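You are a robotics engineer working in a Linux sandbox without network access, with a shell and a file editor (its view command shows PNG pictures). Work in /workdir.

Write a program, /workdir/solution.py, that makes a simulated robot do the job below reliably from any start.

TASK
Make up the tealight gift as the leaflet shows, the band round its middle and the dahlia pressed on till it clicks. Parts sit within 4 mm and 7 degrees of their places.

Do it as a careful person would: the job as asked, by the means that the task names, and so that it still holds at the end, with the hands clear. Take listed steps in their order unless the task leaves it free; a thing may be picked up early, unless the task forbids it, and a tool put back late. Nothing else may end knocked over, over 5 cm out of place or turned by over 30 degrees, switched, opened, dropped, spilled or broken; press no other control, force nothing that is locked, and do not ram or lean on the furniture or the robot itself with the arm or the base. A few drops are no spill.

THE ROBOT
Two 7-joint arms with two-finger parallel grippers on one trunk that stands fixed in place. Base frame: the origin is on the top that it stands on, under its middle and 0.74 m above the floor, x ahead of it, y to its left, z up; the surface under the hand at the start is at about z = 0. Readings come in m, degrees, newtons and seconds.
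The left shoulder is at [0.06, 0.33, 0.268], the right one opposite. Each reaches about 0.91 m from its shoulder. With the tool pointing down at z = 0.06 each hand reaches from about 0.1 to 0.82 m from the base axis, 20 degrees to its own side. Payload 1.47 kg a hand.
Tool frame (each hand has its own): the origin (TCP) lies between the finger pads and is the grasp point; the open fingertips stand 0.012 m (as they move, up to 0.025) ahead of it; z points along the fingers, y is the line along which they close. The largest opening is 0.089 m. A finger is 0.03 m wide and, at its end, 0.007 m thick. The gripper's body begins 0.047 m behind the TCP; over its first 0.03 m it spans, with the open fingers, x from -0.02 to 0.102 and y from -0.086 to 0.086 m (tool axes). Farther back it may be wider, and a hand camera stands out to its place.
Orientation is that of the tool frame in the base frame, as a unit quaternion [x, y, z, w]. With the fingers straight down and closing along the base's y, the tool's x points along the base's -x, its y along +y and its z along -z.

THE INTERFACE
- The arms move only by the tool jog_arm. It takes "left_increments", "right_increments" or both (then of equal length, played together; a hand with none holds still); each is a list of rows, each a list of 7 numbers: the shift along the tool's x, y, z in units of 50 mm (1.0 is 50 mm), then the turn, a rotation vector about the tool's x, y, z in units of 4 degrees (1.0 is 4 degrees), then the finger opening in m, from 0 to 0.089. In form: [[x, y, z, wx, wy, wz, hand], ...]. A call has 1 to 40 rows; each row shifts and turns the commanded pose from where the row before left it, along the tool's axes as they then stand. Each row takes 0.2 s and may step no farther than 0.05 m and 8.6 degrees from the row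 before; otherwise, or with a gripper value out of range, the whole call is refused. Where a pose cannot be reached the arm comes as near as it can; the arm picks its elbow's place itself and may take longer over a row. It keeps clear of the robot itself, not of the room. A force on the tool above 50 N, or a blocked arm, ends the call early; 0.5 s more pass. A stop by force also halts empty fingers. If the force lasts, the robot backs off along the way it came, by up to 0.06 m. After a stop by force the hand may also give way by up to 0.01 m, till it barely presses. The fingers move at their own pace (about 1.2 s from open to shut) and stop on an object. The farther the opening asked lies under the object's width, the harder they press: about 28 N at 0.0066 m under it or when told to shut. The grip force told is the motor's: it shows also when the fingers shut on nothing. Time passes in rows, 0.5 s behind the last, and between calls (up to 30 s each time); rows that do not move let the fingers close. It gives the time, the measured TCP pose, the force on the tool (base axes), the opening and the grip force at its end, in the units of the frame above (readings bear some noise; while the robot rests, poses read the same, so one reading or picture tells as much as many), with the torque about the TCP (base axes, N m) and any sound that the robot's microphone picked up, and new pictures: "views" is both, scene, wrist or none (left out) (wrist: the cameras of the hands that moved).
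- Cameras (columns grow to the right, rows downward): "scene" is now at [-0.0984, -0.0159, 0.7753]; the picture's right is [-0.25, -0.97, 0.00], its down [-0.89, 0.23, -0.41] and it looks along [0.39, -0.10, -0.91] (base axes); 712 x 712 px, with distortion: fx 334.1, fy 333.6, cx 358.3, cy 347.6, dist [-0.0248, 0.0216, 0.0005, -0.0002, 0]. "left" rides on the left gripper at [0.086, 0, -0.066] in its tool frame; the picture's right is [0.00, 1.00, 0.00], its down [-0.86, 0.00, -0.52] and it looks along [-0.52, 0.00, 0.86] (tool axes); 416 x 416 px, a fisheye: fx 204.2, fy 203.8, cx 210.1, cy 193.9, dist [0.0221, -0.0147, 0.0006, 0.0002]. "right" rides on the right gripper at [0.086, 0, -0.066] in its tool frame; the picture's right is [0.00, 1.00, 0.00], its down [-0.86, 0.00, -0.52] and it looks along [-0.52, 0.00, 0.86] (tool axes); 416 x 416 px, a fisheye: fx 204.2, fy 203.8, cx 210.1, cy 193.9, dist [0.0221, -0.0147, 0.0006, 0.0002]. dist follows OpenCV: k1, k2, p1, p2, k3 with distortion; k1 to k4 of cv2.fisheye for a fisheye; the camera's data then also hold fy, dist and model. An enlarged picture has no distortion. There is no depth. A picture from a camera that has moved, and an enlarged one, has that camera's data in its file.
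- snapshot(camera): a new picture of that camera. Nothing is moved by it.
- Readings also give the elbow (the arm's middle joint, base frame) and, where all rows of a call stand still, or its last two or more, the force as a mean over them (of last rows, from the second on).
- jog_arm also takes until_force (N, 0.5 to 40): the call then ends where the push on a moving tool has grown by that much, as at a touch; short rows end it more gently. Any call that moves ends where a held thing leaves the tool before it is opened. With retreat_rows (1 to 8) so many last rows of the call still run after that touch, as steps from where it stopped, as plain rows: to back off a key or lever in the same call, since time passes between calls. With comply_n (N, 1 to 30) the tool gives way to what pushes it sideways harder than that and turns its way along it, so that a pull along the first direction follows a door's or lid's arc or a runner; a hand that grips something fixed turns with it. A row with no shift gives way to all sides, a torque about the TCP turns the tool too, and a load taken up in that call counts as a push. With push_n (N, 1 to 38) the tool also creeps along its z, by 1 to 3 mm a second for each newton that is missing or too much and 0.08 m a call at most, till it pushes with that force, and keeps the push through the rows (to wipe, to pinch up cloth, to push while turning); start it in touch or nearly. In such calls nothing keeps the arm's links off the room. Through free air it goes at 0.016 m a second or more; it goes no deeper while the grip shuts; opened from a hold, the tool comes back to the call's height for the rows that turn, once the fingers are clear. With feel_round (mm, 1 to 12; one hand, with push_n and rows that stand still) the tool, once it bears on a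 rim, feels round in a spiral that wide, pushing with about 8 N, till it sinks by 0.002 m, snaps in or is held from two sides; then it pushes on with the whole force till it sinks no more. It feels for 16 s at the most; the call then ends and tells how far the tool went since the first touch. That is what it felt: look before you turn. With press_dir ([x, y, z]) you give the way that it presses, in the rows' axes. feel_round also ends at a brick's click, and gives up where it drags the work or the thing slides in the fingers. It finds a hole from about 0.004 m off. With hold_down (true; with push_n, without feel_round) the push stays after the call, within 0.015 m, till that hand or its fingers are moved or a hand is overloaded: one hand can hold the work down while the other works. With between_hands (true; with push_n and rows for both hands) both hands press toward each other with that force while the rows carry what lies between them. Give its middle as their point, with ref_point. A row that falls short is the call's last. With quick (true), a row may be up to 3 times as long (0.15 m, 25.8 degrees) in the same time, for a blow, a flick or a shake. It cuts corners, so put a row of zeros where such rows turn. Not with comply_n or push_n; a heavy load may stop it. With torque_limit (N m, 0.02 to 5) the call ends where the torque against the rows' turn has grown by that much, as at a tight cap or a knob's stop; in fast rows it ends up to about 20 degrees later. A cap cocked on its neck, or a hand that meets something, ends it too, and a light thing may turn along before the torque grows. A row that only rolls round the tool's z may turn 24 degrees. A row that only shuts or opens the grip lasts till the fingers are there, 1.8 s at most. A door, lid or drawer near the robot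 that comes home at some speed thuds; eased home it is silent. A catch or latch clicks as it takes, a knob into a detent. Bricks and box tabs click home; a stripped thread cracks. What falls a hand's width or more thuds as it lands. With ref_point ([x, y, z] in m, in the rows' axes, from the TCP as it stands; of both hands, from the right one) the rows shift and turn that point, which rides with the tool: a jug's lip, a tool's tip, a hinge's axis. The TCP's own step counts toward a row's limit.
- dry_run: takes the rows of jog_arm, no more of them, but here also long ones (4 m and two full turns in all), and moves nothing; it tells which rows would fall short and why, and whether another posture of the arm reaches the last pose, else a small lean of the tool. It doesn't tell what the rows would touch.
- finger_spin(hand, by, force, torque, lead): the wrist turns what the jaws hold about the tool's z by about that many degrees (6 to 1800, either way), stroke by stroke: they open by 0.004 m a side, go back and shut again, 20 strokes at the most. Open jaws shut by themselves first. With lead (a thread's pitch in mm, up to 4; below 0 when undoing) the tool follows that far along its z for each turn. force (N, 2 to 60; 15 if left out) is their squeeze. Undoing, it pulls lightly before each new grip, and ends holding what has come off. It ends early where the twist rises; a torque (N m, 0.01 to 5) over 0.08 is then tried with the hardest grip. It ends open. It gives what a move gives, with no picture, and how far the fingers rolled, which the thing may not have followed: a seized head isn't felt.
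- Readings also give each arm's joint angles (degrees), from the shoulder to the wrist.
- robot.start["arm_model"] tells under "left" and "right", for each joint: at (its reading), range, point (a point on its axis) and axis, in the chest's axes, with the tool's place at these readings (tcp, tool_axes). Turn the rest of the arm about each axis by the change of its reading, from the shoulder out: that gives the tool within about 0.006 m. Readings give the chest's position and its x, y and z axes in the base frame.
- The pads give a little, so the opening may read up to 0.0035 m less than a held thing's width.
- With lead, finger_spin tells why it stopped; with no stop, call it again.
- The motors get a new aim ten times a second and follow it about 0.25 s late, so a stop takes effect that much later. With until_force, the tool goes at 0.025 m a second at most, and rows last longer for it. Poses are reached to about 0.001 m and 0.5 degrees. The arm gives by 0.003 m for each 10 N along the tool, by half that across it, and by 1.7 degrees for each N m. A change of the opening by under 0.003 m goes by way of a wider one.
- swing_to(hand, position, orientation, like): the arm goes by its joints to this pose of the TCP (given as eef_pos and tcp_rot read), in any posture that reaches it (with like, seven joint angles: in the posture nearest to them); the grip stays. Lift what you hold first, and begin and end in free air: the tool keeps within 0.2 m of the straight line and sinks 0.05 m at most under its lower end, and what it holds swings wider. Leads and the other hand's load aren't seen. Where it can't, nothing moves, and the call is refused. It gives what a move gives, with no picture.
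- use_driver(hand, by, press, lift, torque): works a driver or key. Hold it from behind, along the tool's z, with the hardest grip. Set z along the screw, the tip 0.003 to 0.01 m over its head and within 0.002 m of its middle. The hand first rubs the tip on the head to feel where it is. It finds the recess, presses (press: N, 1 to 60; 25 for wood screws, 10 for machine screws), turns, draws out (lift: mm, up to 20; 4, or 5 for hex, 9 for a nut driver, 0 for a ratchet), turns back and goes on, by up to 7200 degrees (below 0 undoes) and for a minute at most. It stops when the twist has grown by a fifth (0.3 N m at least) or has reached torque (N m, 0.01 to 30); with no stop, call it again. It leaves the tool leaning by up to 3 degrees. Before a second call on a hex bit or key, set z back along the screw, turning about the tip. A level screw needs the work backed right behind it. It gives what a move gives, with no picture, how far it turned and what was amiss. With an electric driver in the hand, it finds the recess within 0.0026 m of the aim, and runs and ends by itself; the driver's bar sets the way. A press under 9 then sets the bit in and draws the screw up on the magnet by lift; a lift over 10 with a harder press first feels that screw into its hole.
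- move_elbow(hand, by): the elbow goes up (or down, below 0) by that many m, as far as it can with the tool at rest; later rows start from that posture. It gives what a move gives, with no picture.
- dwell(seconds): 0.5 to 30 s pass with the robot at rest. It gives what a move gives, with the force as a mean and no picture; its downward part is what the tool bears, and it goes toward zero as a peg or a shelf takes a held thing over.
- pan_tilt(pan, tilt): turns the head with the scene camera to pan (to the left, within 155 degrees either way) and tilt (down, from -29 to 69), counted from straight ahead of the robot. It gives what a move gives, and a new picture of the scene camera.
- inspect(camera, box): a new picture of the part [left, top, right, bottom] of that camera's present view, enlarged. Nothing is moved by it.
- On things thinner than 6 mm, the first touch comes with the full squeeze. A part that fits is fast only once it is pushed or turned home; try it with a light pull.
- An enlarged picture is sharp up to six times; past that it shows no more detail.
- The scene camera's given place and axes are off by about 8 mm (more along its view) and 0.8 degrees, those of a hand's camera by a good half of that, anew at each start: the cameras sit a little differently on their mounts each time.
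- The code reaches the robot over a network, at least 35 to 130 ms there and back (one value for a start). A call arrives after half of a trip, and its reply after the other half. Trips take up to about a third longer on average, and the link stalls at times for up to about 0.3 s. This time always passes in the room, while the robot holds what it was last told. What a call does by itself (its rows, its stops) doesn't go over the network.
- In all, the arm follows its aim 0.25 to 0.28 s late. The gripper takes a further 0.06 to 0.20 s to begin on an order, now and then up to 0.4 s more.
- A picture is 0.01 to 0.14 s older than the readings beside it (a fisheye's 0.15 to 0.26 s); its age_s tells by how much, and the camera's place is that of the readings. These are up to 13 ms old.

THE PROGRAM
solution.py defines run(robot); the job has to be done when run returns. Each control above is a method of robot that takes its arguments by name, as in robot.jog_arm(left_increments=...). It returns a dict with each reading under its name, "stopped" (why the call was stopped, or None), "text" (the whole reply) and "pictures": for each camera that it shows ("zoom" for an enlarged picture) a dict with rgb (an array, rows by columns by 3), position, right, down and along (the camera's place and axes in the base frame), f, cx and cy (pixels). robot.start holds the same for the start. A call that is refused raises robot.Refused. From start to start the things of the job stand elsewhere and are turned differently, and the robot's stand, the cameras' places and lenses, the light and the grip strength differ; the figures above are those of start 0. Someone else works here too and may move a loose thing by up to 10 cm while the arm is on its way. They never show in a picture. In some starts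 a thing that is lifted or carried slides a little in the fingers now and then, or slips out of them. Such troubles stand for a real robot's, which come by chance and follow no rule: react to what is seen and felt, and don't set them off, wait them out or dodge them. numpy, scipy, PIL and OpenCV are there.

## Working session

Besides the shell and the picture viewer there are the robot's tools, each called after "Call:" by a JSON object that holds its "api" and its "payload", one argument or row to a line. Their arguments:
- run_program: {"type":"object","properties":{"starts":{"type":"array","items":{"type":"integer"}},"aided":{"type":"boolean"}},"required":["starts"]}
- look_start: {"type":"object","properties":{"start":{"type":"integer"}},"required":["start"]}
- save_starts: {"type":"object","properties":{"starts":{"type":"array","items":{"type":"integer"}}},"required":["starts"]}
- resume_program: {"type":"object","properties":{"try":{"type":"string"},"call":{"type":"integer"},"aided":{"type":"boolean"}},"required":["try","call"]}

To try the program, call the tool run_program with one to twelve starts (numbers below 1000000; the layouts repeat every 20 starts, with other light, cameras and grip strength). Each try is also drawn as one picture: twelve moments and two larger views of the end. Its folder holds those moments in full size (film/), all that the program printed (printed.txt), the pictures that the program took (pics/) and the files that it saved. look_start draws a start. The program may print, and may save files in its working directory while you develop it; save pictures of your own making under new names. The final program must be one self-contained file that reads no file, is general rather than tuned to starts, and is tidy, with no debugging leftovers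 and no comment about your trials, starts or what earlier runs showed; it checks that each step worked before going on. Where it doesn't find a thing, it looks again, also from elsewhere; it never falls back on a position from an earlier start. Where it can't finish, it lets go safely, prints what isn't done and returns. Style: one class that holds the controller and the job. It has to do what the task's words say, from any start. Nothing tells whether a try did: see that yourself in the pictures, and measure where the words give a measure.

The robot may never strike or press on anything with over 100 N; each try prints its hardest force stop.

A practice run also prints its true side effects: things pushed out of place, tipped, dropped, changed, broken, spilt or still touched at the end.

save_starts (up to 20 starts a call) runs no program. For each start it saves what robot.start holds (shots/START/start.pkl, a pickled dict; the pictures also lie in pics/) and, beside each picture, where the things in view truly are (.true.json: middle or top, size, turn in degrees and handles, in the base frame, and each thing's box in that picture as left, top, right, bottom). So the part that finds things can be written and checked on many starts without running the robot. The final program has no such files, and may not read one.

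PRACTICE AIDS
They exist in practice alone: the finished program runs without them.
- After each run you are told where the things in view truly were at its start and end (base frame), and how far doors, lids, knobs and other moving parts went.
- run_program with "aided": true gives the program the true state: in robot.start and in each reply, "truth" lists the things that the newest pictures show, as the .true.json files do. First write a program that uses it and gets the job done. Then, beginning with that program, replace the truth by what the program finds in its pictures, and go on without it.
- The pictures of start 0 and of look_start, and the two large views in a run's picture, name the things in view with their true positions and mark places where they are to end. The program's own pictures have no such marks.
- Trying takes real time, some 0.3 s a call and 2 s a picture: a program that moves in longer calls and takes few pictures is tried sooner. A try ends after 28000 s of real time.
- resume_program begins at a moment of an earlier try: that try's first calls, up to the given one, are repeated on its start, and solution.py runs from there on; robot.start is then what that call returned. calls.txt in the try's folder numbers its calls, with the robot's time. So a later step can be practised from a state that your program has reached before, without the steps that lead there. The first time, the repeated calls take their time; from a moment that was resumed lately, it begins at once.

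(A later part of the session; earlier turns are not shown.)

```bash
cd /workdir; ls; ls dev runs; cat dev/geom.py
```

```text
dev
pics
runs
shots
solution.py
start0
dev:
base.py
base2.py
exp.py
fx14.pkl
geom.py
lib.py
mont.py
parts.py
run1.py
run2.py
run3.py
run4.py
run5.py
run6.py
t_cal2.py
t_cal3.py
t_cal4.py
t_col.py
t_dim.py
t_grid.py
t_lay.py
t_meas.py
t_show.py
t_sur.py
vis0.py
vis1.py

runs:
002_start0
003_start0
004_start0
005_start0
006_start14
007_start14
008_start14
009_start14
010_start14
011_start14
012_start14
013_start14
014_start24
014_start31
014_start37
015_start28
015_start29
016_start20
016_start22
016_start28
016_start29
016_start30
016_start33
import itertools
from types import SimpleNamespace

import cv2
import numpy as np
from scipy.ndimage import gaussian_filter1d, grey_opening, maximum_filter1d
from scipy.optimize import least_squares
from scipy.spatial import ConvexHull
from scipy.spatial.transform import Rotation

MM = 1e-3


# ---------------------------------------------------------------- poses (4 x 4 matrices)

def pose(p=(0, 0, 0), yaw=0.0, pitch=0.0, roll=0.0):
    T = np.eye(4)
    T[:3, :3] = Rotation.from_euler('ZYX', [yaw, pitch, roll], degrees=True).as_matrix()
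    T[:3, 3] = p
    return T


def shift(x=0.0, y=0.0, z=0.0):
    """A pure shift, given in mm."""
    return pose(np.array([x, y, z]) * MM)


def motion(d):
    """The pose made of a shift d[:3] and a rotation vector d[3:]."""
    T = pose(d[:3])
    T[:3, :3] = Rotation.from_rotvec(d[3:]).as_matrix()
    return T


def difference(a, b):
    """Where b lies in the frame of a: a shift in mm and a rotation vector in degrees."""
    T = inv(a) @ b
    return np.append(T[:3, 3] / MM, Rotation.from_matrix(T[:3, :3]).as_rotvec(degrees=True))


def inv(T):
    return np.linalg.inv(T)


def apply(T, points):
    return np.asarray(points) @ T[:3, :3].T + T[:3, 3]


def heading(T):
    """The turn about the vertical, in degrees, that is left when the tilt is taken out."""
    return np.degrees(np.arctan2(T[1, 0] - T[0, 1], T[0, 0] + T[1, 1]))


def tilt(T):
    return np.degrees(np.arccos(np.clip(T[2, 2], -1, 1)))


def wrap(value, period=360.0):
    return (value + period / 2) % period - period / 2


# ---------------------------------------------------------------- shapes (given in mm)

def corners(xs, ys, zs):
    return np.array(list(itertools.product(xs, ys, zs)), float)


def ring(radius, z, n=24):
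    a = np.arange(n) * 2 * np.pi / n
    return np.column_stack([radius * np.cos(a), radius * np.sin(a), np.full(n, z)])


def along_edges(segments, spacing):
    """Points with their tangents, spread along line segments."""
    out = []
    for a, b in segments:
        length = np.linalg.norm(b - a)
        n = max(1, round(length / spacing))
        out += [[*(a + (b - a) * (k + 0.5) / n), *((b - a) / length)] for k in range(n)]
    return np.array(out).reshape(-1, 6)


def planes_of(points):
    return np.unique(ConvexHull(points).equations.round(7), axis=0)


def shape(solids=(), loops=(), spacing=2.0):
    """A model made of convex solids, seen by their outline, and of loops that always show."""
    solids = [s * MM for s in solids]
    segments = []
    for points in solids:
        hull = ConvexHull(points)
        for i, neighbours in enumerate(hull.neighbors):
            for k, j in enumerate(neighbours):
                if j > i and hull.equations[i, :3] @ hull.equations[j, :3] < 0.999:
                    segments.append(points[np.delete(hull.simplices[i], k)])
    rims = [pair for loop in loops for pair in zip(loop * MM, np.roll(loop, -1, axis=0) * MM)]
    return SimpleNamespace(solids=[planes_of(s) for s in solids], edges=along_edges(segments, spacing * MM),
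                           rims=along_edges(rims, spacing * MM),
                           points=np.vstack(solids + [loop * MM for loop in loops]))


def crosses(solids, eye, points, limit=np.inf):
    """Which rays from the eye through the points meet a solid (limit 1: before the point)."""
    hit = np.zeros(len(points), bool)
    for planes in solids:
        slope = (points - eye) @ planes[:, :3].T
        t = -(planes[:, :3] @ eye + planes[:, 3]) / np.where(slope == 0, 1e-12, slope)
        enter, leave = np.where(slope < 0, t, 0).max(1), np.where(slope >= 0, t, np.inf).min(1)
        hit |= (enter < leave) & (enter < limit)
    return hit


# ---------------------------------------------------------------- pictures

def camera_pose(picture):
    T = pose(picture['position'])
    T[:3, :3] = Rotation.from_matrix(np.column_stack([picture[k] for k in ('right', 'down', 'along')])).as_matrix()
    return T


def make_view(picture, T, blockers=()):
    """An enlarged picture with its camera's pose and the solids that hide parts of it."""
    return SimpleNamespace(rgb=picture['rgb'].astype(np.float32), f=picture['f'],
                           c=np.array([picture['cx'], picture['cy']]), T=T, blockers=list(blockers))


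def project(view, points):
    q = apply(inv(view.T), points)
    return view.f * q[..., :2] / np.maximum(q[..., 2:], MM) + view.c


def on_plane(view, uv, z):
    rays = np.column_stack([(uv - view.c) / view.f, np.ones(len(uv))]) @ view.T[:3, :3].T
    return view.T[:3, 3] + rays * ((z - view.T[2, 3]) / rays[:, 2:])


def sample(view, uv):
    uv = uv.astype(np.float32)
    return cv2.remap(view.rgb, uv[..., 0], uv[..., 1], cv2.INTER_CUBIC, borderMode=cv2.BORDER_REPLICATE)


# ---------------------------------------------------------------- fitting a model to the edges in pictures

def outline(view, model, T):
    """The model's visible outline: points, their pixels, and the pixels per mm outward."""
    eye = apply(inv(T), view.T[:3, 3])
    samples = np.vstack([model.edges, model.rims])
    P, tangent = samples[:, :3], samples[:, 3:]
    out = np.cross(tangent, eye - P)
    keep = np.linalg.norm(out, axis=1) > 0.25 * np.linalg.norm(eye - P, axis=1)
    out /= np.linalg.norm(out, axis=1, keepdims=True) + 1e-12
    n = len(model.edges)
    front, back = (crosses(model.solids, eye, P[:n] + s * 0.01 * MM * out[:n]) for s in (1, -1))
    keep[:n] &= front != back
    out[:n][front] *= -1
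    P, out, tangent = P[keep], out[keep], tangent[keep]
    uv = project(view, apply(T, P))
    along = project(view, apply(T, P + MM * tangent)) - uv
    normal = along[:, ::-1] * [1, -1] / np.linalg.norm(along, axis=1, keepdims=True)
    scale = ((project(view, apply(T, P + MM * out)) - uv) * normal).sum(1)
    keep = ((uv > 4) & (uv < np.array(view.rgb.shape[1::-1]) - 5)).all(1)
    for step in (0, 1.5 * MM):
        keep &= ~crosses(view.blockers, view.T[:3, 3], apply(T, P + step * out), 1.0)
    return P[keep], uv[keep], (normal * scale[:, None])[keep]


def edge_scores(view, uv, outward, reach):
    """Searches across the outline for colour steps with plain ground beyond them.

    Gives the offsets tried (mm), and for each point and offset the step's exact place and its score.
    """
    size = np.linalg.norm(outward, axis=1)
    ds = 0.5 / np.median(size)
    s = np.arange(-np.ceil(reach / ds) - 4, np.ceil((reach + 3.5) / ds) + 9) * ds
    sideways = (outward[:, ::-1] * [1, -1] / size[:, None])[:, None]
    line = uv[:, None] + s[:, None] * outward[:, None]
    colour = np.mean([sample(view, line + k * sideways) for k in (-1, 0, 1)], axis=0)
    colour = grey_opening(colour, size=(1, 2 * int(0.5 / ds + 1.5) + 1, 1))
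    step = np.linalg.norm(gaussian_filter1d(colour, 1.5, axis=1, order=1, mode='nearest'), axis=2)
    sharp = step / (step + 6)
    half = int(1.5 / ds)
    beyond = np.roll(maximum_filter1d(sharp, 2 * half + 1, axis=1), -(half + 6), axis=1)
    before, after = np.roll(step, 1, 1), np.roll(step, -1, 1)
    peak = (step >= before) & (step > after) & (abs(s) <= reach)
    where = s + ds * np.clip((before - after) / np.minimum(2 * (before - 2 * step + after), -1e-6), -0.5, 0.5)
    return s, where, np.where(peak, sharp * (1.1 - beyond), 0)


def shifted(T, axes, d):
    """T shifted along the given axes and turned about its own origin."""
    out = T.copy()
    out[:3, 3] += axes @ d[:3]
    out[:3, :3] = Rotation.from_rotvec(axes @ d[3:]).as_matrix() @ T[:3, :3]
    return out


def observe(views, model, T, axes, reach):
    """For each view: how the outline moves with the six pose changes, and the edges near it."""
    out = []
    for view in views:
        P, uv, outward = outline(view, model, T)
        if len(P) >= 3:
            moved = [project(view, apply(shifted(T, axes, d * 1e-5), P)) for d in np.eye(6)]
            J = np.stack([((m - uv) * outward).sum(1) / (outward ** 2).sum(1) / 1e-5 for m in moved], 1)
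            out.append((J, *edge_scores(view, uv, outward, reach)))
    return out


def fit(views, model, T, freedom, axes=np.eye(3), reach=2.0, tolerance=0.35):
    """Refines a pose that may be off by freedom (mm and degrees, along and about the axes).

    Gives the pose and the share of the outline that lies on edges.
    """
    bound = np.maximum(freedom, 0.01) * np.repeat([MM, np.pi / 180], 3)
    seen = observe(views, model, T, axes, 0.5)
    if not seen:
        return T, 0.0
    effect = np.abs(np.vstack([o[0] for o in seen])).max(0) * bound
    widest = np.argsort(effect)[-3:]
    tries = np.array(list(itertools.product(*[
        np.linspace(-b, b, 2 * min(int(e / 0.7), 8) + 1) if k in widest and e > 0.7 else [0]
        for k, (b, e) in enumerate(zip(bound, effect))])))
    votes = 0
    for J, s, _, score in observe(views, model, T, axes, np.linalg.norm(effect[widest]) + 1):
        width = max(0.5, effect.max() / 16) / (s[1] - s[0])
        soft = gaussian_filter1d(maximum_filter1d(score, int(2 * width) + 1, axis=1), width / 2, axis=1)
        index = np.clip(np.rint((tries @ J.T - s[0]) / (s[1] - s[0])).astype(int), 0, len(s) - 1)
        votes = votes + soft[np.arange(len(J)), index].sum(1)
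    total = tries[np.argmax(votes)]
    T = shifted(T, axes, total)
    last = 1.7 * tolerance
    for reach in (*np.geomspace(reach, last, 2 + int(2 * np.log2(reach / last))), last):
        seen = observe(views, model, T, axes, reach)
        if not seen:
            return T, 0.0
        J = np.vstack([o[0] for o in seen])
        best = [(score * np.exp(-(s / reach) ** 2)).argmax(1)[:, None] for _, s, _, score in seen]
        offset, weight = (np.concatenate([np.take_along_axis(o[k], b, 1)[:, 0] for o, b in zip(seen, best)])
                          for k in (2, 3))
        weight = np.where(weight > 0.15, weight, 0)
        d = np.zeros(6)
        for _ in range(6):
            w = weight / (1 + ((offset - J @ d) / (reach / 4)) ** 2) / tolerance ** 2
            d = np.linalg.solve(J.T @ (J * w[:, None]) + np.diag(4 / bound ** 2),
                                J.T @ (w * offset) - 4 * total / bound ** 2)
        total = total + d
        T = shifted(T, axes, d)
    return T, np.mean(np.minimum(weight / 0.4, 1) * (abs(offset - J @ d) < tolerance))


# ---------------------------------------------------------------- a hand camera's mount, from the board's grid

BOARD_TOP = 8 * MM
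GRID = 20 * MM


def grid_marks(rgb):
    """Pixels on thin bright lines over plain ground, with the lines' directions."""
    grey = rgb.mean(2)
    smooth = cv2.GaussianBlur(np.log(grey + 10), (0, 0), 1.0)
    gx, gy = (cv2.Sobel(smooth, -1, i, 1 - i, ksize=1) / 2 for i in (1, 0))
    xx, yy = (cv2.Sobel(smooth, -1, i, 2 - i, ksize=1) for i in (2, 0))
    xy = cv2.Sobel(smooth, -1, 1, 1, ksize=3) / 4
    bend = (xx + yy) / 2 - np.hypot((xx - yy) / 2, xy)
    angle = 0.5 * np.arctan2(-2 * xy, yy - xx)
    normal = np.dstack([np.cos(angle), np.sin(angle)])
    to_crest = normal * (-(gx * normal[..., 0] + gy * normal[..., 1]) / np.minimum(bend, -1e-6))[..., None]
    ground, kernel = cv2.medianBlur(grey.astype(np.uint8), 5), np.ones((11, 11))
    plain = cv2.dilate(ground, kernel) < 1.15 * cv2.erode(ground, kernel) + 3
    found = (bend < -0.006) & (abs(to_crest) < 0.5).all(2) & plain
    return (np.argwhere(found)[:, ::-1] + to_crest[found])[::2], (normal[found][:, ::-1] * [1, -1])[::2]


def pose_over_grid(view):
    """The camera's pose in axes that follow the grid, up to whole squares, and how many marks agree."""
    uv, tangent = grid_marks(view.rgb)
    if len(uv) < 100:
        return view.T, 0
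    d = (on_plane(view, uv + tangent, BOARD_TOP) - on_plane(view, uv, BOARD_TOP))[:, :2] @ [1, 1j]
    turn = -np.angle((d ** 4 / abs(d) ** 4).sum()) / 4
    d = d * np.exp(1j * turn)
    straight = abs(np.sin(2 * np.angle(d))) < 0.25
    uv, axis = uv[straight], (abs(d.real) > abs(d.imag))[straight].astype(int)

    def across(x):
        moved = SimpleNamespace(f=view.f, c=view.c, T=shifted(view.T, np.eye(3), x))
        return on_plane(moved, uv, BOARD_TOP)[np.arange(len(uv)), axis]

    x = np.array([0, 0, 0, 0, 0, turn])
    waves = np.exp(2j * np.pi * across(x) / GRID)
    x[:2] = [-np.angle(waves[axis == k].sum()) * GRID / (2 * np.pi) for k in (0, 1)]
    for scale in (3, 1, 0.3, 0.1):
        x = least_squares(lambda x: wrap(across(x), GRID) / MM, x, loss='cauchy', f_scale=scale, x_scale=MM).x
    agree = abs(wrap(across(x), GRID)) < 0.3 * MM
    return shifted(view.T, np.eye(3), x), min(agree[axis == k].sum() for k in (0, 1))


def mount_error(pairs):
    """The camera's error on its mount, from pairs of told and seen poses; with the misfit of each (mm)."""
    def misfit(x):
        out = []
        for told, seen in pairs:
            T = pose((x[6], x[7], 0), np.degrees(x[8])) @ told @ motion(x[:6])
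            off = T[:3, 3] - seen[:3, 3]
            out += [*wrap(off[:2], GRID) / MM, off[2] / MM, *3 * difference(seen, T)[3:]]
        return np.append(out, x[:6] / np.repeat([0.03, 0.1], 3))

    turn = np.radians(np.median([heading(seen @ inv(told)) for told, seen in pairs]))
    best = min((least_squares(misfit, [0, 0, 0, 0, 0, 0, dx, dy, turn], x_scale=MM, loss='soft_l1', f_scale=0.3)
                for dx, dy in itertools.product(np.arange(3) * GRID / 3, repeat=2)), key=lambda r: r.cost)
    return motion(best.x[:6]), best.fun[:-6].reshape(-1, 6)
```

```bash
cd /workdir; cat dev/parts.py; cat dev/t_sur.py
```

```text
# ---------------------------------------------------------------- the things of the job

def petals():
    a = np.arange(24) * np.pi / 12
    radius = np.tile([21.8, 19.8], 12)
    return np.column_stack([radius * np.cos(a), radius * np.sin(a), np.full(24, 7.0)])


def tray_end(side):
    return np.vstack([corners((side * 80.3, side * 82), (-23, 23), (0, 18)),
                      corners((side * 80.3, side * 81.2), (-21.5, 21.5), (20,))])


BOARD = shape([corners((-160, 160), (-390, 390), (-8, 0))], spacing=6)
TRAY = shape([corners((-82, 82), (-23, 23), (0, 11.5)), tray_end(1), tray_end(-1)])
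LID = shape([corners((-84, 84), (-25, 25), (0, 17))])
BAND = shape([corners((-13, 13), (-27.3, 27.3), (0, 25.8))], spacing=1.5)
TEALIGHT = shape(loops=[ring(19, 17)])
DAHLIA = shape(loops=[petals(), ring(4.3, 15, 12)])


# ---------------------------------------------------------------- finding things on a map of the table

CELL = 2 * MM
MAP = np.stack(np.meshgrid(np.arange(0.03, 0.62, CELL), np.arange(-0.64, 0.64, CELL), [BOARD_TOP], indexing='ij'),
               -1)[:, :, 0]


def ramp(value, low, high):
    return np.clip((value - low) / (high - low), 0, 1).astype(np.float32)


def table_map(views, board=None):
    """The views laid on the board's plane; where the board is known, in units of its own colour."""
    colour, best = np.ones(MAP.shape, np.float32), np.ones(MAP.shape[:2])
    for view in views:
        uv = project(view, MAP)
        off_centre = abs(2 * uv / view.rgb.shape[1::-1] - 1).max(2)
        seen = sample(SimpleNamespace(rgb=cv2.GaussianBlur(view.rgb, (0, 0), 1)), uv)
        if board is not None:
            on_board = (abs(apply(inv(board), MAP))[..., :2] < [0.15, 0.38]).all(2) & (off_centre < 1)
            if not on_board.any():
                continue
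            grey = seen[on_board].mean(1)
            seen /= np.median(seen[on_board][grey <= 1.3 * np.percentile(grey, 35)], axis=0)
        colour[off_centre < best] = seen[off_centre < best]
        best = np.minimum(best, off_centre)
    return colour


def colour_evidence(colour):
    """For each cell of the map, how much it looks like each material (0 to 1)."""
    light = colour.mean(2) + 1e-3
    warm = (colour[..., 0] - colour[..., 2]) / light
    rosy = ((colour[..., 0] + colour[..., 2]) / 2 - colour[..., 1]) / light
    pale = ramp(warm, 0.45, 0.35) * ramp(light, 1.3, 1.8)
    speckle = cv2.blur(abs(rosy - cv2.blur(rosy, (5, 5))), (3, 3))
    return dict(peach=ramp(warm, 0.45, 0.6) * ramp(light, 1.6, 2.2) * ramp(rosy, 0.25, 0.15),
                ivory=ramp(warm - 2 * rosy, 0.18, 0.28) * pale * ramp(light, 2.2, 2.8),
                card=ramp(warm - 2 * rosy, 0.11, 0.17) * pale,
                pink=ramp(rosy, 0.12, 0.25),
                knob=ramp(rosy, 0.15, 0.05) * ramp(light, 1.8, 2.6),
                flowers=ramp(speckle, 0.015, 0.035))


def match_score(evidence, points, eye, place, yaw):
    """How well the silhouette of the points, as seen at the given place, stands out at each cell."""
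    world = apply(pose(place, yaw), points)
    shadow = (eye + (world - eye) * (BOARD_TOP - eye[2]) / (world[:, 2:] - eye[2]) - place)[:, 1::-1] / CELL
    half = np.ceil(abs(shadow).max(0)).astype(int) + 5
    inside = np.zeros(2 * half[::-1] + 1, np.uint8)
    cv2.fillConvexPoly(inside, cv2.convexHull(np.rint((shadow + half) * 8).astype(np.int32)), 1, shift=3)
    around = cv2.dilate(inside, cv2.getStructuringElement(cv2.MORPH_ELLIPSE, (9, 9))) - inside
    return cv2.filter2D(evidence, -1, inside / inside.sum() - around / around.sum(), borderType=cv2.BORDER_CONSTANT)


def best_match(evidence, points, eye, yaws, bonus=0.0):
    """The pose on the board's plane at which the points' silhouette fits best, and its score."""
    place = np.array([0.33, 0, BOARD_TOP])
    for _ in range(2):
        scores = np.array([match_score(evidence, points, eye, place, yaw) for yaw in yaws]) + bonus
        k, i, j = np.unravel_index(scores.argmax(), scores.shape)
        place = MAP[i, j]
    return pose(place, yaws[k]), scores.max()


def near(T, x, y):
    """The cells of the map within x and y mm of a pose, in its own axes."""
    return (abs(apply(inv(T), MAP))[..., :2] < np.array([x, y]) * MM).all(2)


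def find_parts(views, board):
    """The best candidates for each part in views from one place: (name, pose, score)."""
    evidence = colour_evidence(table_map(views, board))
    leaflet = near(board @ shift(x=480), 300, 270)
    eye = views[0].T[:3, 3]
    found = []

    def find(name, material, points, yaws=(0,), bonus=0.0):
        T, score = best_match(evidence[material] * ~leaflet, points, eye, yaws, bonus)
        found.append((name, T, score))
        return T

    find('lid', 'flowers', LID.points, range(0, 180, 4))
    find('tray', 'card', TRAY.points, range(0, 180, 4))
    for name in ('peach', 'ivory'):
        taken = np.zeros(MAP.shape[:2])
        for _ in range(3):
            taken += near(find(name, name, TEALIGHT.points, bonus=-taken), 24, 24)
    knob = match_score(evidence['knob'], ring(4, 15) * MM, eye, board[:3, 3], 0)
    dahlia = find('dahlia', 'pink', DAHLIA.points, bonus=0.5 * cv2.dilate(knob, np.ones((5, 5))) - 0.3)
    find('band', 'pink', BAND.points, range(0, 180, 6), -1.0 * near(dahlia, 22, 22))
    return found


def find_board(views):
    """The board's pose as the views show it, and the share of its outline that was seen."""
    grey = table_map(views).mean(2)
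    dark = ramp(grey / np.percentile(grey, 80), 0.55, 0.4) * (grey > 1)
    guess, _ = best_match(dark, BOARD.points, views[0].T[:3, 3], range(-8, 9, 2))
    return fit(views, BOARD, guess, [10, 10, 40, 2, 2, 2], reach=16, tolerance=1)


exec(open('dev/lib.py').read())
for f in sorted(glob.glob('runs/014*')+glob.glob('runs/016*')):
    L=pickle.load(open(f+'/log.pkl','rb')); TR=layout(int(f.split('start')[1])); t0=time.time()
    B=[t for t in TR if 'board' in t['name']][0]; B=pose((*B['centre'][:2],.008),B['yaw']+90)
    V=[make_view(l,camera_pose(l)) for l in L if l['tag']=='scene']
    S,q=find_board(V); print(f,'scene',difference(B,S),round(q,2),end=' ')
    W=[wview(l) for l in L if l['tag']=='board']
    if W:
        B2,q=fit(W,BOARD,pose((*S[:2,3],.008),heading(S)),[40,40,0,0,0,3],reach=8,tolerance=.6); print('wrist',difference(B,B2)[[0,1,5]],round(q,2),end=''); B=B2
    for v in V: v.T=B@inv(S)@v.T
    F=find_parts(V,B); print(' t',round(time.time()-t0,1))
    for name,T,s in F:
        t=min([t for t in TR if short(t)==name],key=lambda t:np.hypot(*(T[:2,3]-t['centre'][:2])))
        print(f"  {name[:3]} {s:.2f}/{np.hypot(*(T[:2,3]-t['centre'][:2]))*1e3:.0f}"+(f"/{wrap(heading(T)-t['yaw'],180):.0f}" if name in('lid','tray','band') else ''),end='')
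    print()
```

```bash
cd /workdir; cat dev/exp.py; cat dev/run6.py; cat dev/run1.py; cat dev/lib.py
```

```text
import pickle
np.set_printoptions(precision=2,suppress=True,linewidth=170)
def tray_end(s): return np.vstack([corners((s*80.3,s*82),(-23,23),(0,18)),corners((s*80.3,s*81.2),(-21.5,21.5),(20,))])
TRAY=shape([corners((-82,82),(-23,23),(0,11.5)),tray_end(1),tray_end(-1)])
LID=shape([corners((-84,84),(-25,25),(0,17))])
BAND=shape([corners((-13,13),(-27.3,27.3),(0,25.8))],spacing=1.5)
LIGHT=shape([],[ring(19,17)])
KNOB=shape([],[ring(4.3,15)],spacing=1)
HANDS=('left','right'); SIDE={'left':1,'right':-1}
DOWN=pose(pitch=180)
MOUNT=np.array([[0,-0.8558,-0.5173,0.0865],[1,0,0,0],[0,-0.5173,0.8558,-0.0663],[0,0,0,1]])
MOUNT[:3,:3]=Rotation.from_matrix(MOUNT[:3,:3]).as_matrix()
def tool_pose(p,yaw,pitch=0): return pose(p,yaw)@DOWN@pose(pitch=pitch)
def tip(g): return np.interp(g,[25,40,55,70,88.6],[25,24.1,22,18.8,12.4])
def sh(T): return f'{T[:3,3]*1e3} {Rotation.from_matrix(T[:3,:3]).as_euler("ZYX",degrees=True)}'
FLAT=[5,5,0,0,0,5]
class X:
    def __init__(s,robot):
        s.robot=robot; s.reading=robot.start; s.aim={h:s.tool(h) for h in HANDS}; s.opening={h:min(89,robot.start[h+'_finger_gap']*1e3+.4) for h in HANDS}
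        s.fix={h:np.eye(4) for h in HANDS}; s.log=[]; s.truth=robot.start.get('truth'); s.n=0
    def tool(s,h):
        T=pose(s.reading[h+'_eef_pos']); T[:3,:3]=Rotation.from_quat(s.reading[h+'_tcp_rot']).as_matrix(); return T
    def rows(s,goals,step,turn):
        paths={}
        for h,goal in goals.items():
            start=s.aim[h]
            az=lambda T:np.degrees(np.arctan2(T[1,3]-0.33*SIDE[h],T[0,3]-0.06))
            tw=heading(goal@inv(start))
            j7=s.reading[h+'_joint angles'][6]+SIDE[h]*(tw-az(goal)+az(start))
            if abs(j7)>180: tw-=SIDE[h]*np.sign(j7)*360
            paths[h]=(start,goal[:3,3]-start[:3,3],tw,np.radians(difference(pose(yaw=tw)@start,goal)[3:]))
        n=int(max(1,*[np.ceil(max(np.linalg.norm(d)/MM/step,(abs(tw)+np.degrees(np.linalg.norm(w)))/turn)) for _,d,tw,w in paths.values()]))
        out={}
        for h,(start,d,tw,w) in paths.items():
            P=[shifted(start,np.eye(3),np.array([*d,0,0,np.radians(tw)])*k/n)@motion(np.append([0,0,0],w*k/n)) for k in range(n+1)]
            out[h]=[[*map(float,difference(a,b)/[50,50,50,4,4,4]),s.opening[h]*MM] for a,b in zip(P,P[1:])]
        return out
    def move(s,goals,step=35,turn=8,hold=1,v=False,**kw):
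        rows=s.rows(goals,step,turn)
        for h in rows: rows[h]+=[[0,0,0,0,0,0,s.opening[h]*MM]]*hold
        for k in range(0,len(rows[h]),40):
            r=s.reading=s.robot.jog_arm(**{h+'_increments':x[k:k+40] for h,x in rows.items()},**kw); s.n+=1
            if r['stopped']: break
        extra=[l for l in r['text'].split('\n') if not l.startswith(('left_','right_','t:','chest','head')) and 'joints allow' not in l]
        for h,goal in goals.items():
            e=difference(goal,s.tool(h)); bad=np.linalg.norm(e[:3])>4 or np.linalg.norm(e[3:])>1
            s.aim[h]=s.tool(h) if r['stopped'] or bad or 'push_n' in kw or 'comply_n' in kw else goal@motion(0.3*np.append(e[:3]*MM,np.radians(e[3:])))
            if v or bad or extra: print(s.n,h[0],r['t'],s.tool(h)[:3,3]*1e3,'e',e,'F',r[h+'_ft_force'],'g',r[h+'_finger_gap'],r[h+'_gripper_force'],'j',np.round(r[h+'_joint angles']).astype(int),*[x[:250] for x in extra])
        return r
    def go(s,h,T=None,g=None,**kw):
        if g is not None: s.opening[h]=g
        return s.move({h:s.aim[h] if T is None else T},**kw)
    def settle(s,h,T,tol=0.45,n=6):
        for i in range(n):
            s.go(h,T,hold=0,step=10); e=difference(T,s.tool(h))
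            if abs(e[:2]).max()<tol and abs(e[5])<0.25: break
        print('settle',i,e)
    def fingers(s,h):
        g=s.reading[h+'_finger_gap']/MM/2; t=tip(2*g)
        return [planes_of(apply(s.tool(h),MM*np.vstack([corners((-16,16),(k*(g-.5),k*(g+8)),(t+.5,)),corners((-17,17),(k*(g-.5),k*(g+25)),(t-60,))]))) for k in(1,-1)]
    def photo(s,h,points,tag='',blockers=()):
        lens=s.robot.start['pictures'][h] if h in s.robot.start.get('pictures',{}) else dict(f=204.2,cx=210.1,cy=193.9)
        q=apply(inv(s.tool(h)@MOUNT),points); r=np.hypot(q[:,0],q[:,1])+1e-9
        uv=np.clip(q[:,:2]*(lens['f']*np.arctan2(r,q[:,2])/r)[:,None]+[lens['cx'],lens['cy']],0,415)
        half=max(35,np.ptp(uv,axis=0).max()/2+3); half=min(half,207); c=np.clip((uv.min(0)+uv.max(0))/2,half,415-half)
        r=s.robot.inspect(camera=h,box=[int(x) for x in(*(c-half),*(c+half))]); z=r['pictures']['zoom']; s.n+=1
        T=camera_pose(z); T[:3,3]=s.tool(h)[:3,3]-T[:3,:3]@inv(MOUNT)[:3,3]
        v=make_view(z,T@s.fix[h],s.fingers(h)+list(blockers))
        s.log.append(dict(tag=tag,hand=h,tool=s.tool(h),rgb=z['rgb'],f=v.f,c=v.c,T=v.T,blockers=v.blockers,gap=s.reading[h+'_finger_gap']))
        return v
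    def look_from(s,h,target,dist,yaw,pitch):
        T=tool_pose((0,0,0),yaw,pitch); T[:3,3]=target-apply(T@MOUNT,[0,0,dist]); return T
    def calibrate(s,h,twice=False):
        pairs=[]; c=np.array([0.33,0.04*SIDE[h],BOARD_TOP])
        for yaw,pitch in((10,30),(40,-10),(110,15),(170,35),(200,-5)):
            s.go(h,s.look_from(h,c,0.19,yaw*SIDE[h],pitch),hold=2)
            for k in range(1+twice):
                v=s.photo(h,apply(s.tool(h)@MOUNT,corners((-.6,.6),(-.6,.5),(1,))),'grid'); T,n=pose_over_grid(v); pairs.append((v.T,T)); print(n,end=' ')
                if twice and not k: s.reading=s.robot.dwell(seconds=1); s.n+=1
        s.fix[h],res=mount_error(pairs); print(h,difference(np.eye(4),s.fix[h]),abs(res).max().round(2))
    def box(s,T,x,y,z,m=8): return apply(T,corners((-x-m,x+m),(-y-m,y+m),(0,z))*MM)
    def save(s): pickle.dump(s.log,open('log.pkl','wb'))
    def things(s,name):
        return [pose((*t['centre'][:2],t['foot_top_z'][0]),t['yaw']) for t in s.truth if name in t['name']]
    def park(s,*hands): s.move({h:tool_pose((0.33,0.38*SIDE[h],0.45),20*SIDE[h]) for h in hands})
SHOULDER={h:np.array([0.06,0.33*SIDE[h],0.268]) for h in HANDS}
def stretch(h,T):
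    f=apply(T,[0,0,-0.247])-SHOULDER[h]; a=f@T[:3,2]
    D=np.hypot(a,np.linalg.norm(f-a*T[:3,2])-0.076)
    return min(D-0.141,0.649-D)/MM
def wrist(h,T):
    d=T[:3,3]-SHOULDER[h]
    return wrap(180+SIDE[h]*(heading(T@DOWN)-np.degrees(np.arctan2(d[1],d[0]))))
def cost(h,T):
    c=apply(T,[0.11,0,-0.05])
    return max(0,80-stretch(h,T))+max(0,abs(wrist(h,T))-120)*3+max(0,c[0]-0.5)*3e3+max(0,0.15-np.hypot(*c[:2]))*3e3+max(0,0.17-np.hypot(c[0]-.06,abs(c[1])-.33))*3e3
def posture(h,T):
    f=apply(T,[0,0,-0.247])-SHOULDER[h]; r=np.hypot(*f[:2])-0.076; D=np.clip(np.hypot(r,f[2]),0.141,0.648); a,b=0.2977,0.3512
    j2=np.degrees(np.arctan2(r,f[2])-np.arccos((a*a+D*D-b*b)/(2*a*D)))-10.2; j4=202.9-np.degrees(np.arccos((a*a+b*b-D*D)/(2*a*b)))
    return [float(v) for v in(-SIDE[h]*np.degrees(np.arctan2(f[1],f[0])),j2,0,j4,0,180-j2-j4-np.degrees(np.arcsin(T[:2,2]@f[:2]/np.hypot(*f[:2]))),wrist(h,T))]
def swing(x,h,T):
    if x.aim[h][2,3]<0.15: x.go(h,shift(z=160-x.aim[h][2,3]*1e3)@x.aim[h],hold=0,step=45)
    t=x.reading['t']
    try: x.reading=x.robot.swing_to(hand=h,position=list(T[:3,3]),orientation=list(Rotation.from_matrix(T[:3,:3]).as_quat()),like=posture(h,T))
    except x.robot.Refused as e: print('REFUSED',e); return False
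    x.aim[h]=x.tool(h); abs(x.reading[h+'_joint angles'][2])<25 and not x.reading['stopped'] or print('swing',h[0],round(x.reading['t']-t,1),difference(T,x.tool(h)),np.round(posture(h,T)),np.round(x.reading[h+'_joint angles']),x.reading['stopped'],*[l for l in x.reading['text'].split('\n') if not l.startswith(('left_','right_','t:','chest','head')) and 'joints allow' not in l]); return True
def rest(x,*hands):
    for h in hands: swing(x,h,tool_pose((0.33,0.38*SIDE[h],0.45),100*SIDE[h]))
def run(robot):
    x=X(robot); L,R=HANDS; things={}
    def note(r):
        for t in r['truth']: things.setdefault((t['name'],round(t['centre'][0],2),round(t['centre'][1],2)),t)
    try:
        note(robot.start); rest(x,L,R)
        r=robot.pan_tilt(pan=0,tilt=62); note(r); cam=r['pictures']['scene']; x.log.append(dict(tag='full',**cam,truth=r['truth']))
        v=make_view(cam,camera_pose(cam))
        for y in(0.38,0,-0.38):
            uv=project(v,corners((0.06,0.58),(y-.22,y+.22),(0,))); c=(uv.min(0)+uv.max(0))/2; half=np.ptp(uv,axis=0).max()/2
            r=robot.inspect(camera='scene',box=[int(a) for a in(*(c-half),*(c+half))]); x.log.append(dict(tag='scene',**r['pictures']['zoom']))
        parts=[t for t in things.values() if 'board' not in t['name'] and 'leaflet' not in t['name']]
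        plan={L:[],R:[]}
        for t in parts:
            rnd='light' in t['name'] or 'dahlia' in t['name']
            C=[(h,tool_pose((*t['centre'][:2],0.1),t['yaw']+a,p),p) for h in HANDS for a in range(0,360,15 if rnd else 180) for p in(0,10,-10,20,-20)]
            h,T,p=min(C,key=lambda c:cost(c[0],c[1])+abs(c[2])*3+abs(wrist(c[0],c[1]))*.05)
            T=T.copy(); T[:3,3]=np.array([*t['centre'][:2],0.03])-0.07*T[:3,2]
            A=min([shift(z=60)@T@shift(a,b) for a,b in((-90,0),(-60,70),(-60,-70),(0,90),(0,-90))],key=lambda A:cost(h,A))
            plan[h].append((t,A,T))
        for h in HANDS:
            swing(x,h,x.look_from(h,np.array([0.33,0.04*SIDE[h],0.06]),0.19,10*SIDE[h],30)); x.calibrate(h)
            if h==L:
                b=([t['centre'] for t in things.values() if 'board' in t['name']]+[(.35,-.03)])[0]; c=np.array([b[0],b[1]+0.33,0.008])
                swing(x,h,x.look_from(h,c,0.36,200,20)); x.photo(h,c+corners((-.19,.19),(-.19,.12),(0,)),'board')
            for t,A,T in sorted(plan[h],key=lambda p:wrist(h,p[2])):
                pass
                P=pose((*t['centre'][:2],0.004),t['yaw'])
                for G in(A,T):
                    if G is A:
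                        if not swing(x,h,G): break
                    else: x.go(h,G,hold=2,g=70)
                    x.photo(h,x.box(P,t['size'][0]*500,t['size'][1]*500,30,15),'part'); x.log[-1]['thing']=t
            rest(x,h)
        x.log.append(dict(tag='end',fix=x.fix,things=list(things.values()),after=robot.snapshot(camera='scene')['truth']))
    finally: x.save()
def run(robot):
    x=X(robot); L,R=HANDS
    try:
        x.park(L); x.calibrate(R,True); x.go(R,shift(z=80)@x.aim[R]); x.park(R); x.calibrate(L,True)
        pickle.dump(x.fix,open('fix.pkl','wb'))
        tray=x.things('tray')[0]@pose(yaw=180)
        x.go(L,tray@tool_pose((0,0,0.1),0),hold=2)
        tray,q=fit([x.photo(L,x.box(tray,82,23,20),'tray')],TRAY,tray,FLAT); print('tray',sh(tray),q)
        for T,slot in zip(x.things('peach')+x.things('ivory'),(-60,60,-20,20)):
            T=pose(T[:3,3],heading(tray))
            x.go(L,T@tool_pose((0,0,0.085),0),g=60,hold=2)
            T,q=fit([x.photo(L,x.box(T,19,19,17),'light')],LIGHT,T,[5,5,0,0,0,0]); print('light',sh(T),q)
            G=tool_pose((0,0,(11+tip(38))*MM),0)
            x.go(L,T@G,step=15,v=True); x.go(L,g=0,hold=0,v=True)
            inhand=inv(x.tool(L))@T; inhand[1,3]=0
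            x.go(L,shift(z=40)@T@G,step=20)
            goal=tray@shift(slot,0,1.3)
            x.go(L,shift(z=40)@goal@inv(inhand),hold=2,v=True)
            H,q=fit([x.photo(L,x.box(x.tool(L)@inhand,19,19,17),'held')],LIGHT,x.tool(L)@inhand,[3,1,3,0,3,0],x.tool(L)[:3,:3]); print('held',difference(x.tool(L)@inhand,H),q)
            x.settle(L,shift(z=21)@goal@inv(inhand),0.6)
            x.go(L,shift(z=-1)@goal@inv(inhand),step=4,until_force=2,v=True)
            x.go(L,g=55,hold=0,v=True); x.go(L,shift(z=50)@x.aim[L],step=20,hold=2)
            H,q=fit([x.photo(L,x.box(goal,19,19,17),'placed')],LIGHT,goal,[5,5,0,0,0,0]); print('placed',difference(tray,H),q)
        x.go(L,tray@tool_pose((0,0,0.1),0),hold=2)
        tray,q=fit([x.photo(L,x.box(tray,82,23,20),'tray')],TRAY,tray,FLAT); print('tray',sh(tray),q)
        lid=x.things('lid')[0]@pose(yaw=180)
        x.go(L,lid@tool_pose((0,0,0.1),0),g=70,hold=2)
        lid,q=fit([x.photo(L,x.box(lid,84,25,17),'lid')],LID,lid,FLAT); print('lid',sh(lid),q)
        G=tool_pose((0,0,(4+tip(50))*MM),0)
        x.go(L,lid@G,step=15,v=True); x.go(L,g=0,hold=0,v=True)
        inhand=inv(x.tool(L))@lid; print('inhand',difference(inv(G),inhand)); inhand=inv(G)@shift(*difference(inv(G),inhand)[:3]*[1,0,1])
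        x.go(L,shift(z=40)@lid@G,step=20)
        goal=tray@shift(0,0,4.3)
        x.go(L,shift(z=30)@goal@inv(inhand),hold=2,v=True)
        H,q=fit([x.photo(L,x.box(x.tool(L)@inhand,84,25,17),'held')],LID,x.tool(L)@inhand,[3,1,3,0,3,1],x.tool(L)[:3,:3]); print('held',difference(x.tool(L)@inhand,H),q)
        x.settle(L,shift(z=18)@goal@inv(inhand))
        x.go(L,shift(z=-2)@goal@inv(inhand),step=3,until_force=3,v=True); print('lid at',difference(tray,x.tool(L)@inhand))
        x.go(L,shift(z=-5)@goal@inv(inhand),step=1,until_force=12,v=True); print('lid at',difference(tray,x.tool(L)@inhand))
        x.go(L,shift(z=12)@goal@inv(inhand),step=2,hold=3,v=True)
        x.robot.jog_arm(left_increments=[[0,0,0,0,0,0,0]],views='both'); x.n+=1
        x.go(R,x.look_from(R,apply(goal,[0,0,0.012]),0.3,-40,-40),hold=2); x.photo(R,x.box(goal,84,25,30),'side')
    finally: x.save()
import pickle,sys,glob,json,time
from PIL import Image
exec(open('/workdir/dev/geom.py').read()); exec(open('/workdir/dev/parts.py').read())
np.set_printoptions(precision=2,suppress=True,linewidth=170)
def sh(T): return f'{T[:3,3]*1e3} {Rotation.from_matrix(T[:3,:3]).as_euler("ZYX",degrees=True)}'
def wview(l): return SimpleNamespace(rgb=l['rgb'].astype(np.float32),f=l['f'],c=l['c'],T=l['T'],blockers=l['blockers'])
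def draw(view,model,T,k=1):
    im=cv2.resize(view.rgb.astype(np.uint8),None,fx=k,fy=k,interpolation=cv2.INTER_CUBIC)
    P,uv,o=outline(view,model,T)
    for a in uv: cv2.circle(im,tuple(np.rint(((a+.5)*k-.5)*16).astype(int)),16,(0,255,0),-1,cv2.LINE_AA,4)
    return im
def montage(ims,cols,size,out='/workdir/pics/m.png'):
    ims=[cv2.resize(np.asarray(i,np.uint8),(size,size),interpolation=cv2.INTER_AREA) for i in ims]; ims+=[ims[0]*0]*(-len(ims)%cols)
    Image.fromarray(np.vstack([np.hstack(ims[i:i+cols]) for i in range(0,len(ims),cols)])).save(out)
def short(t): return t['name'].split()[0 if 'light' in t['name'] else -1]
def layout(n): return list({(t['name'],tuple(t['centre'])):t for g in glob.glob(f'/workdir/shots/{n%20}/pics/*.true.json') for t in json.load(open(g))['things']}.values())
```

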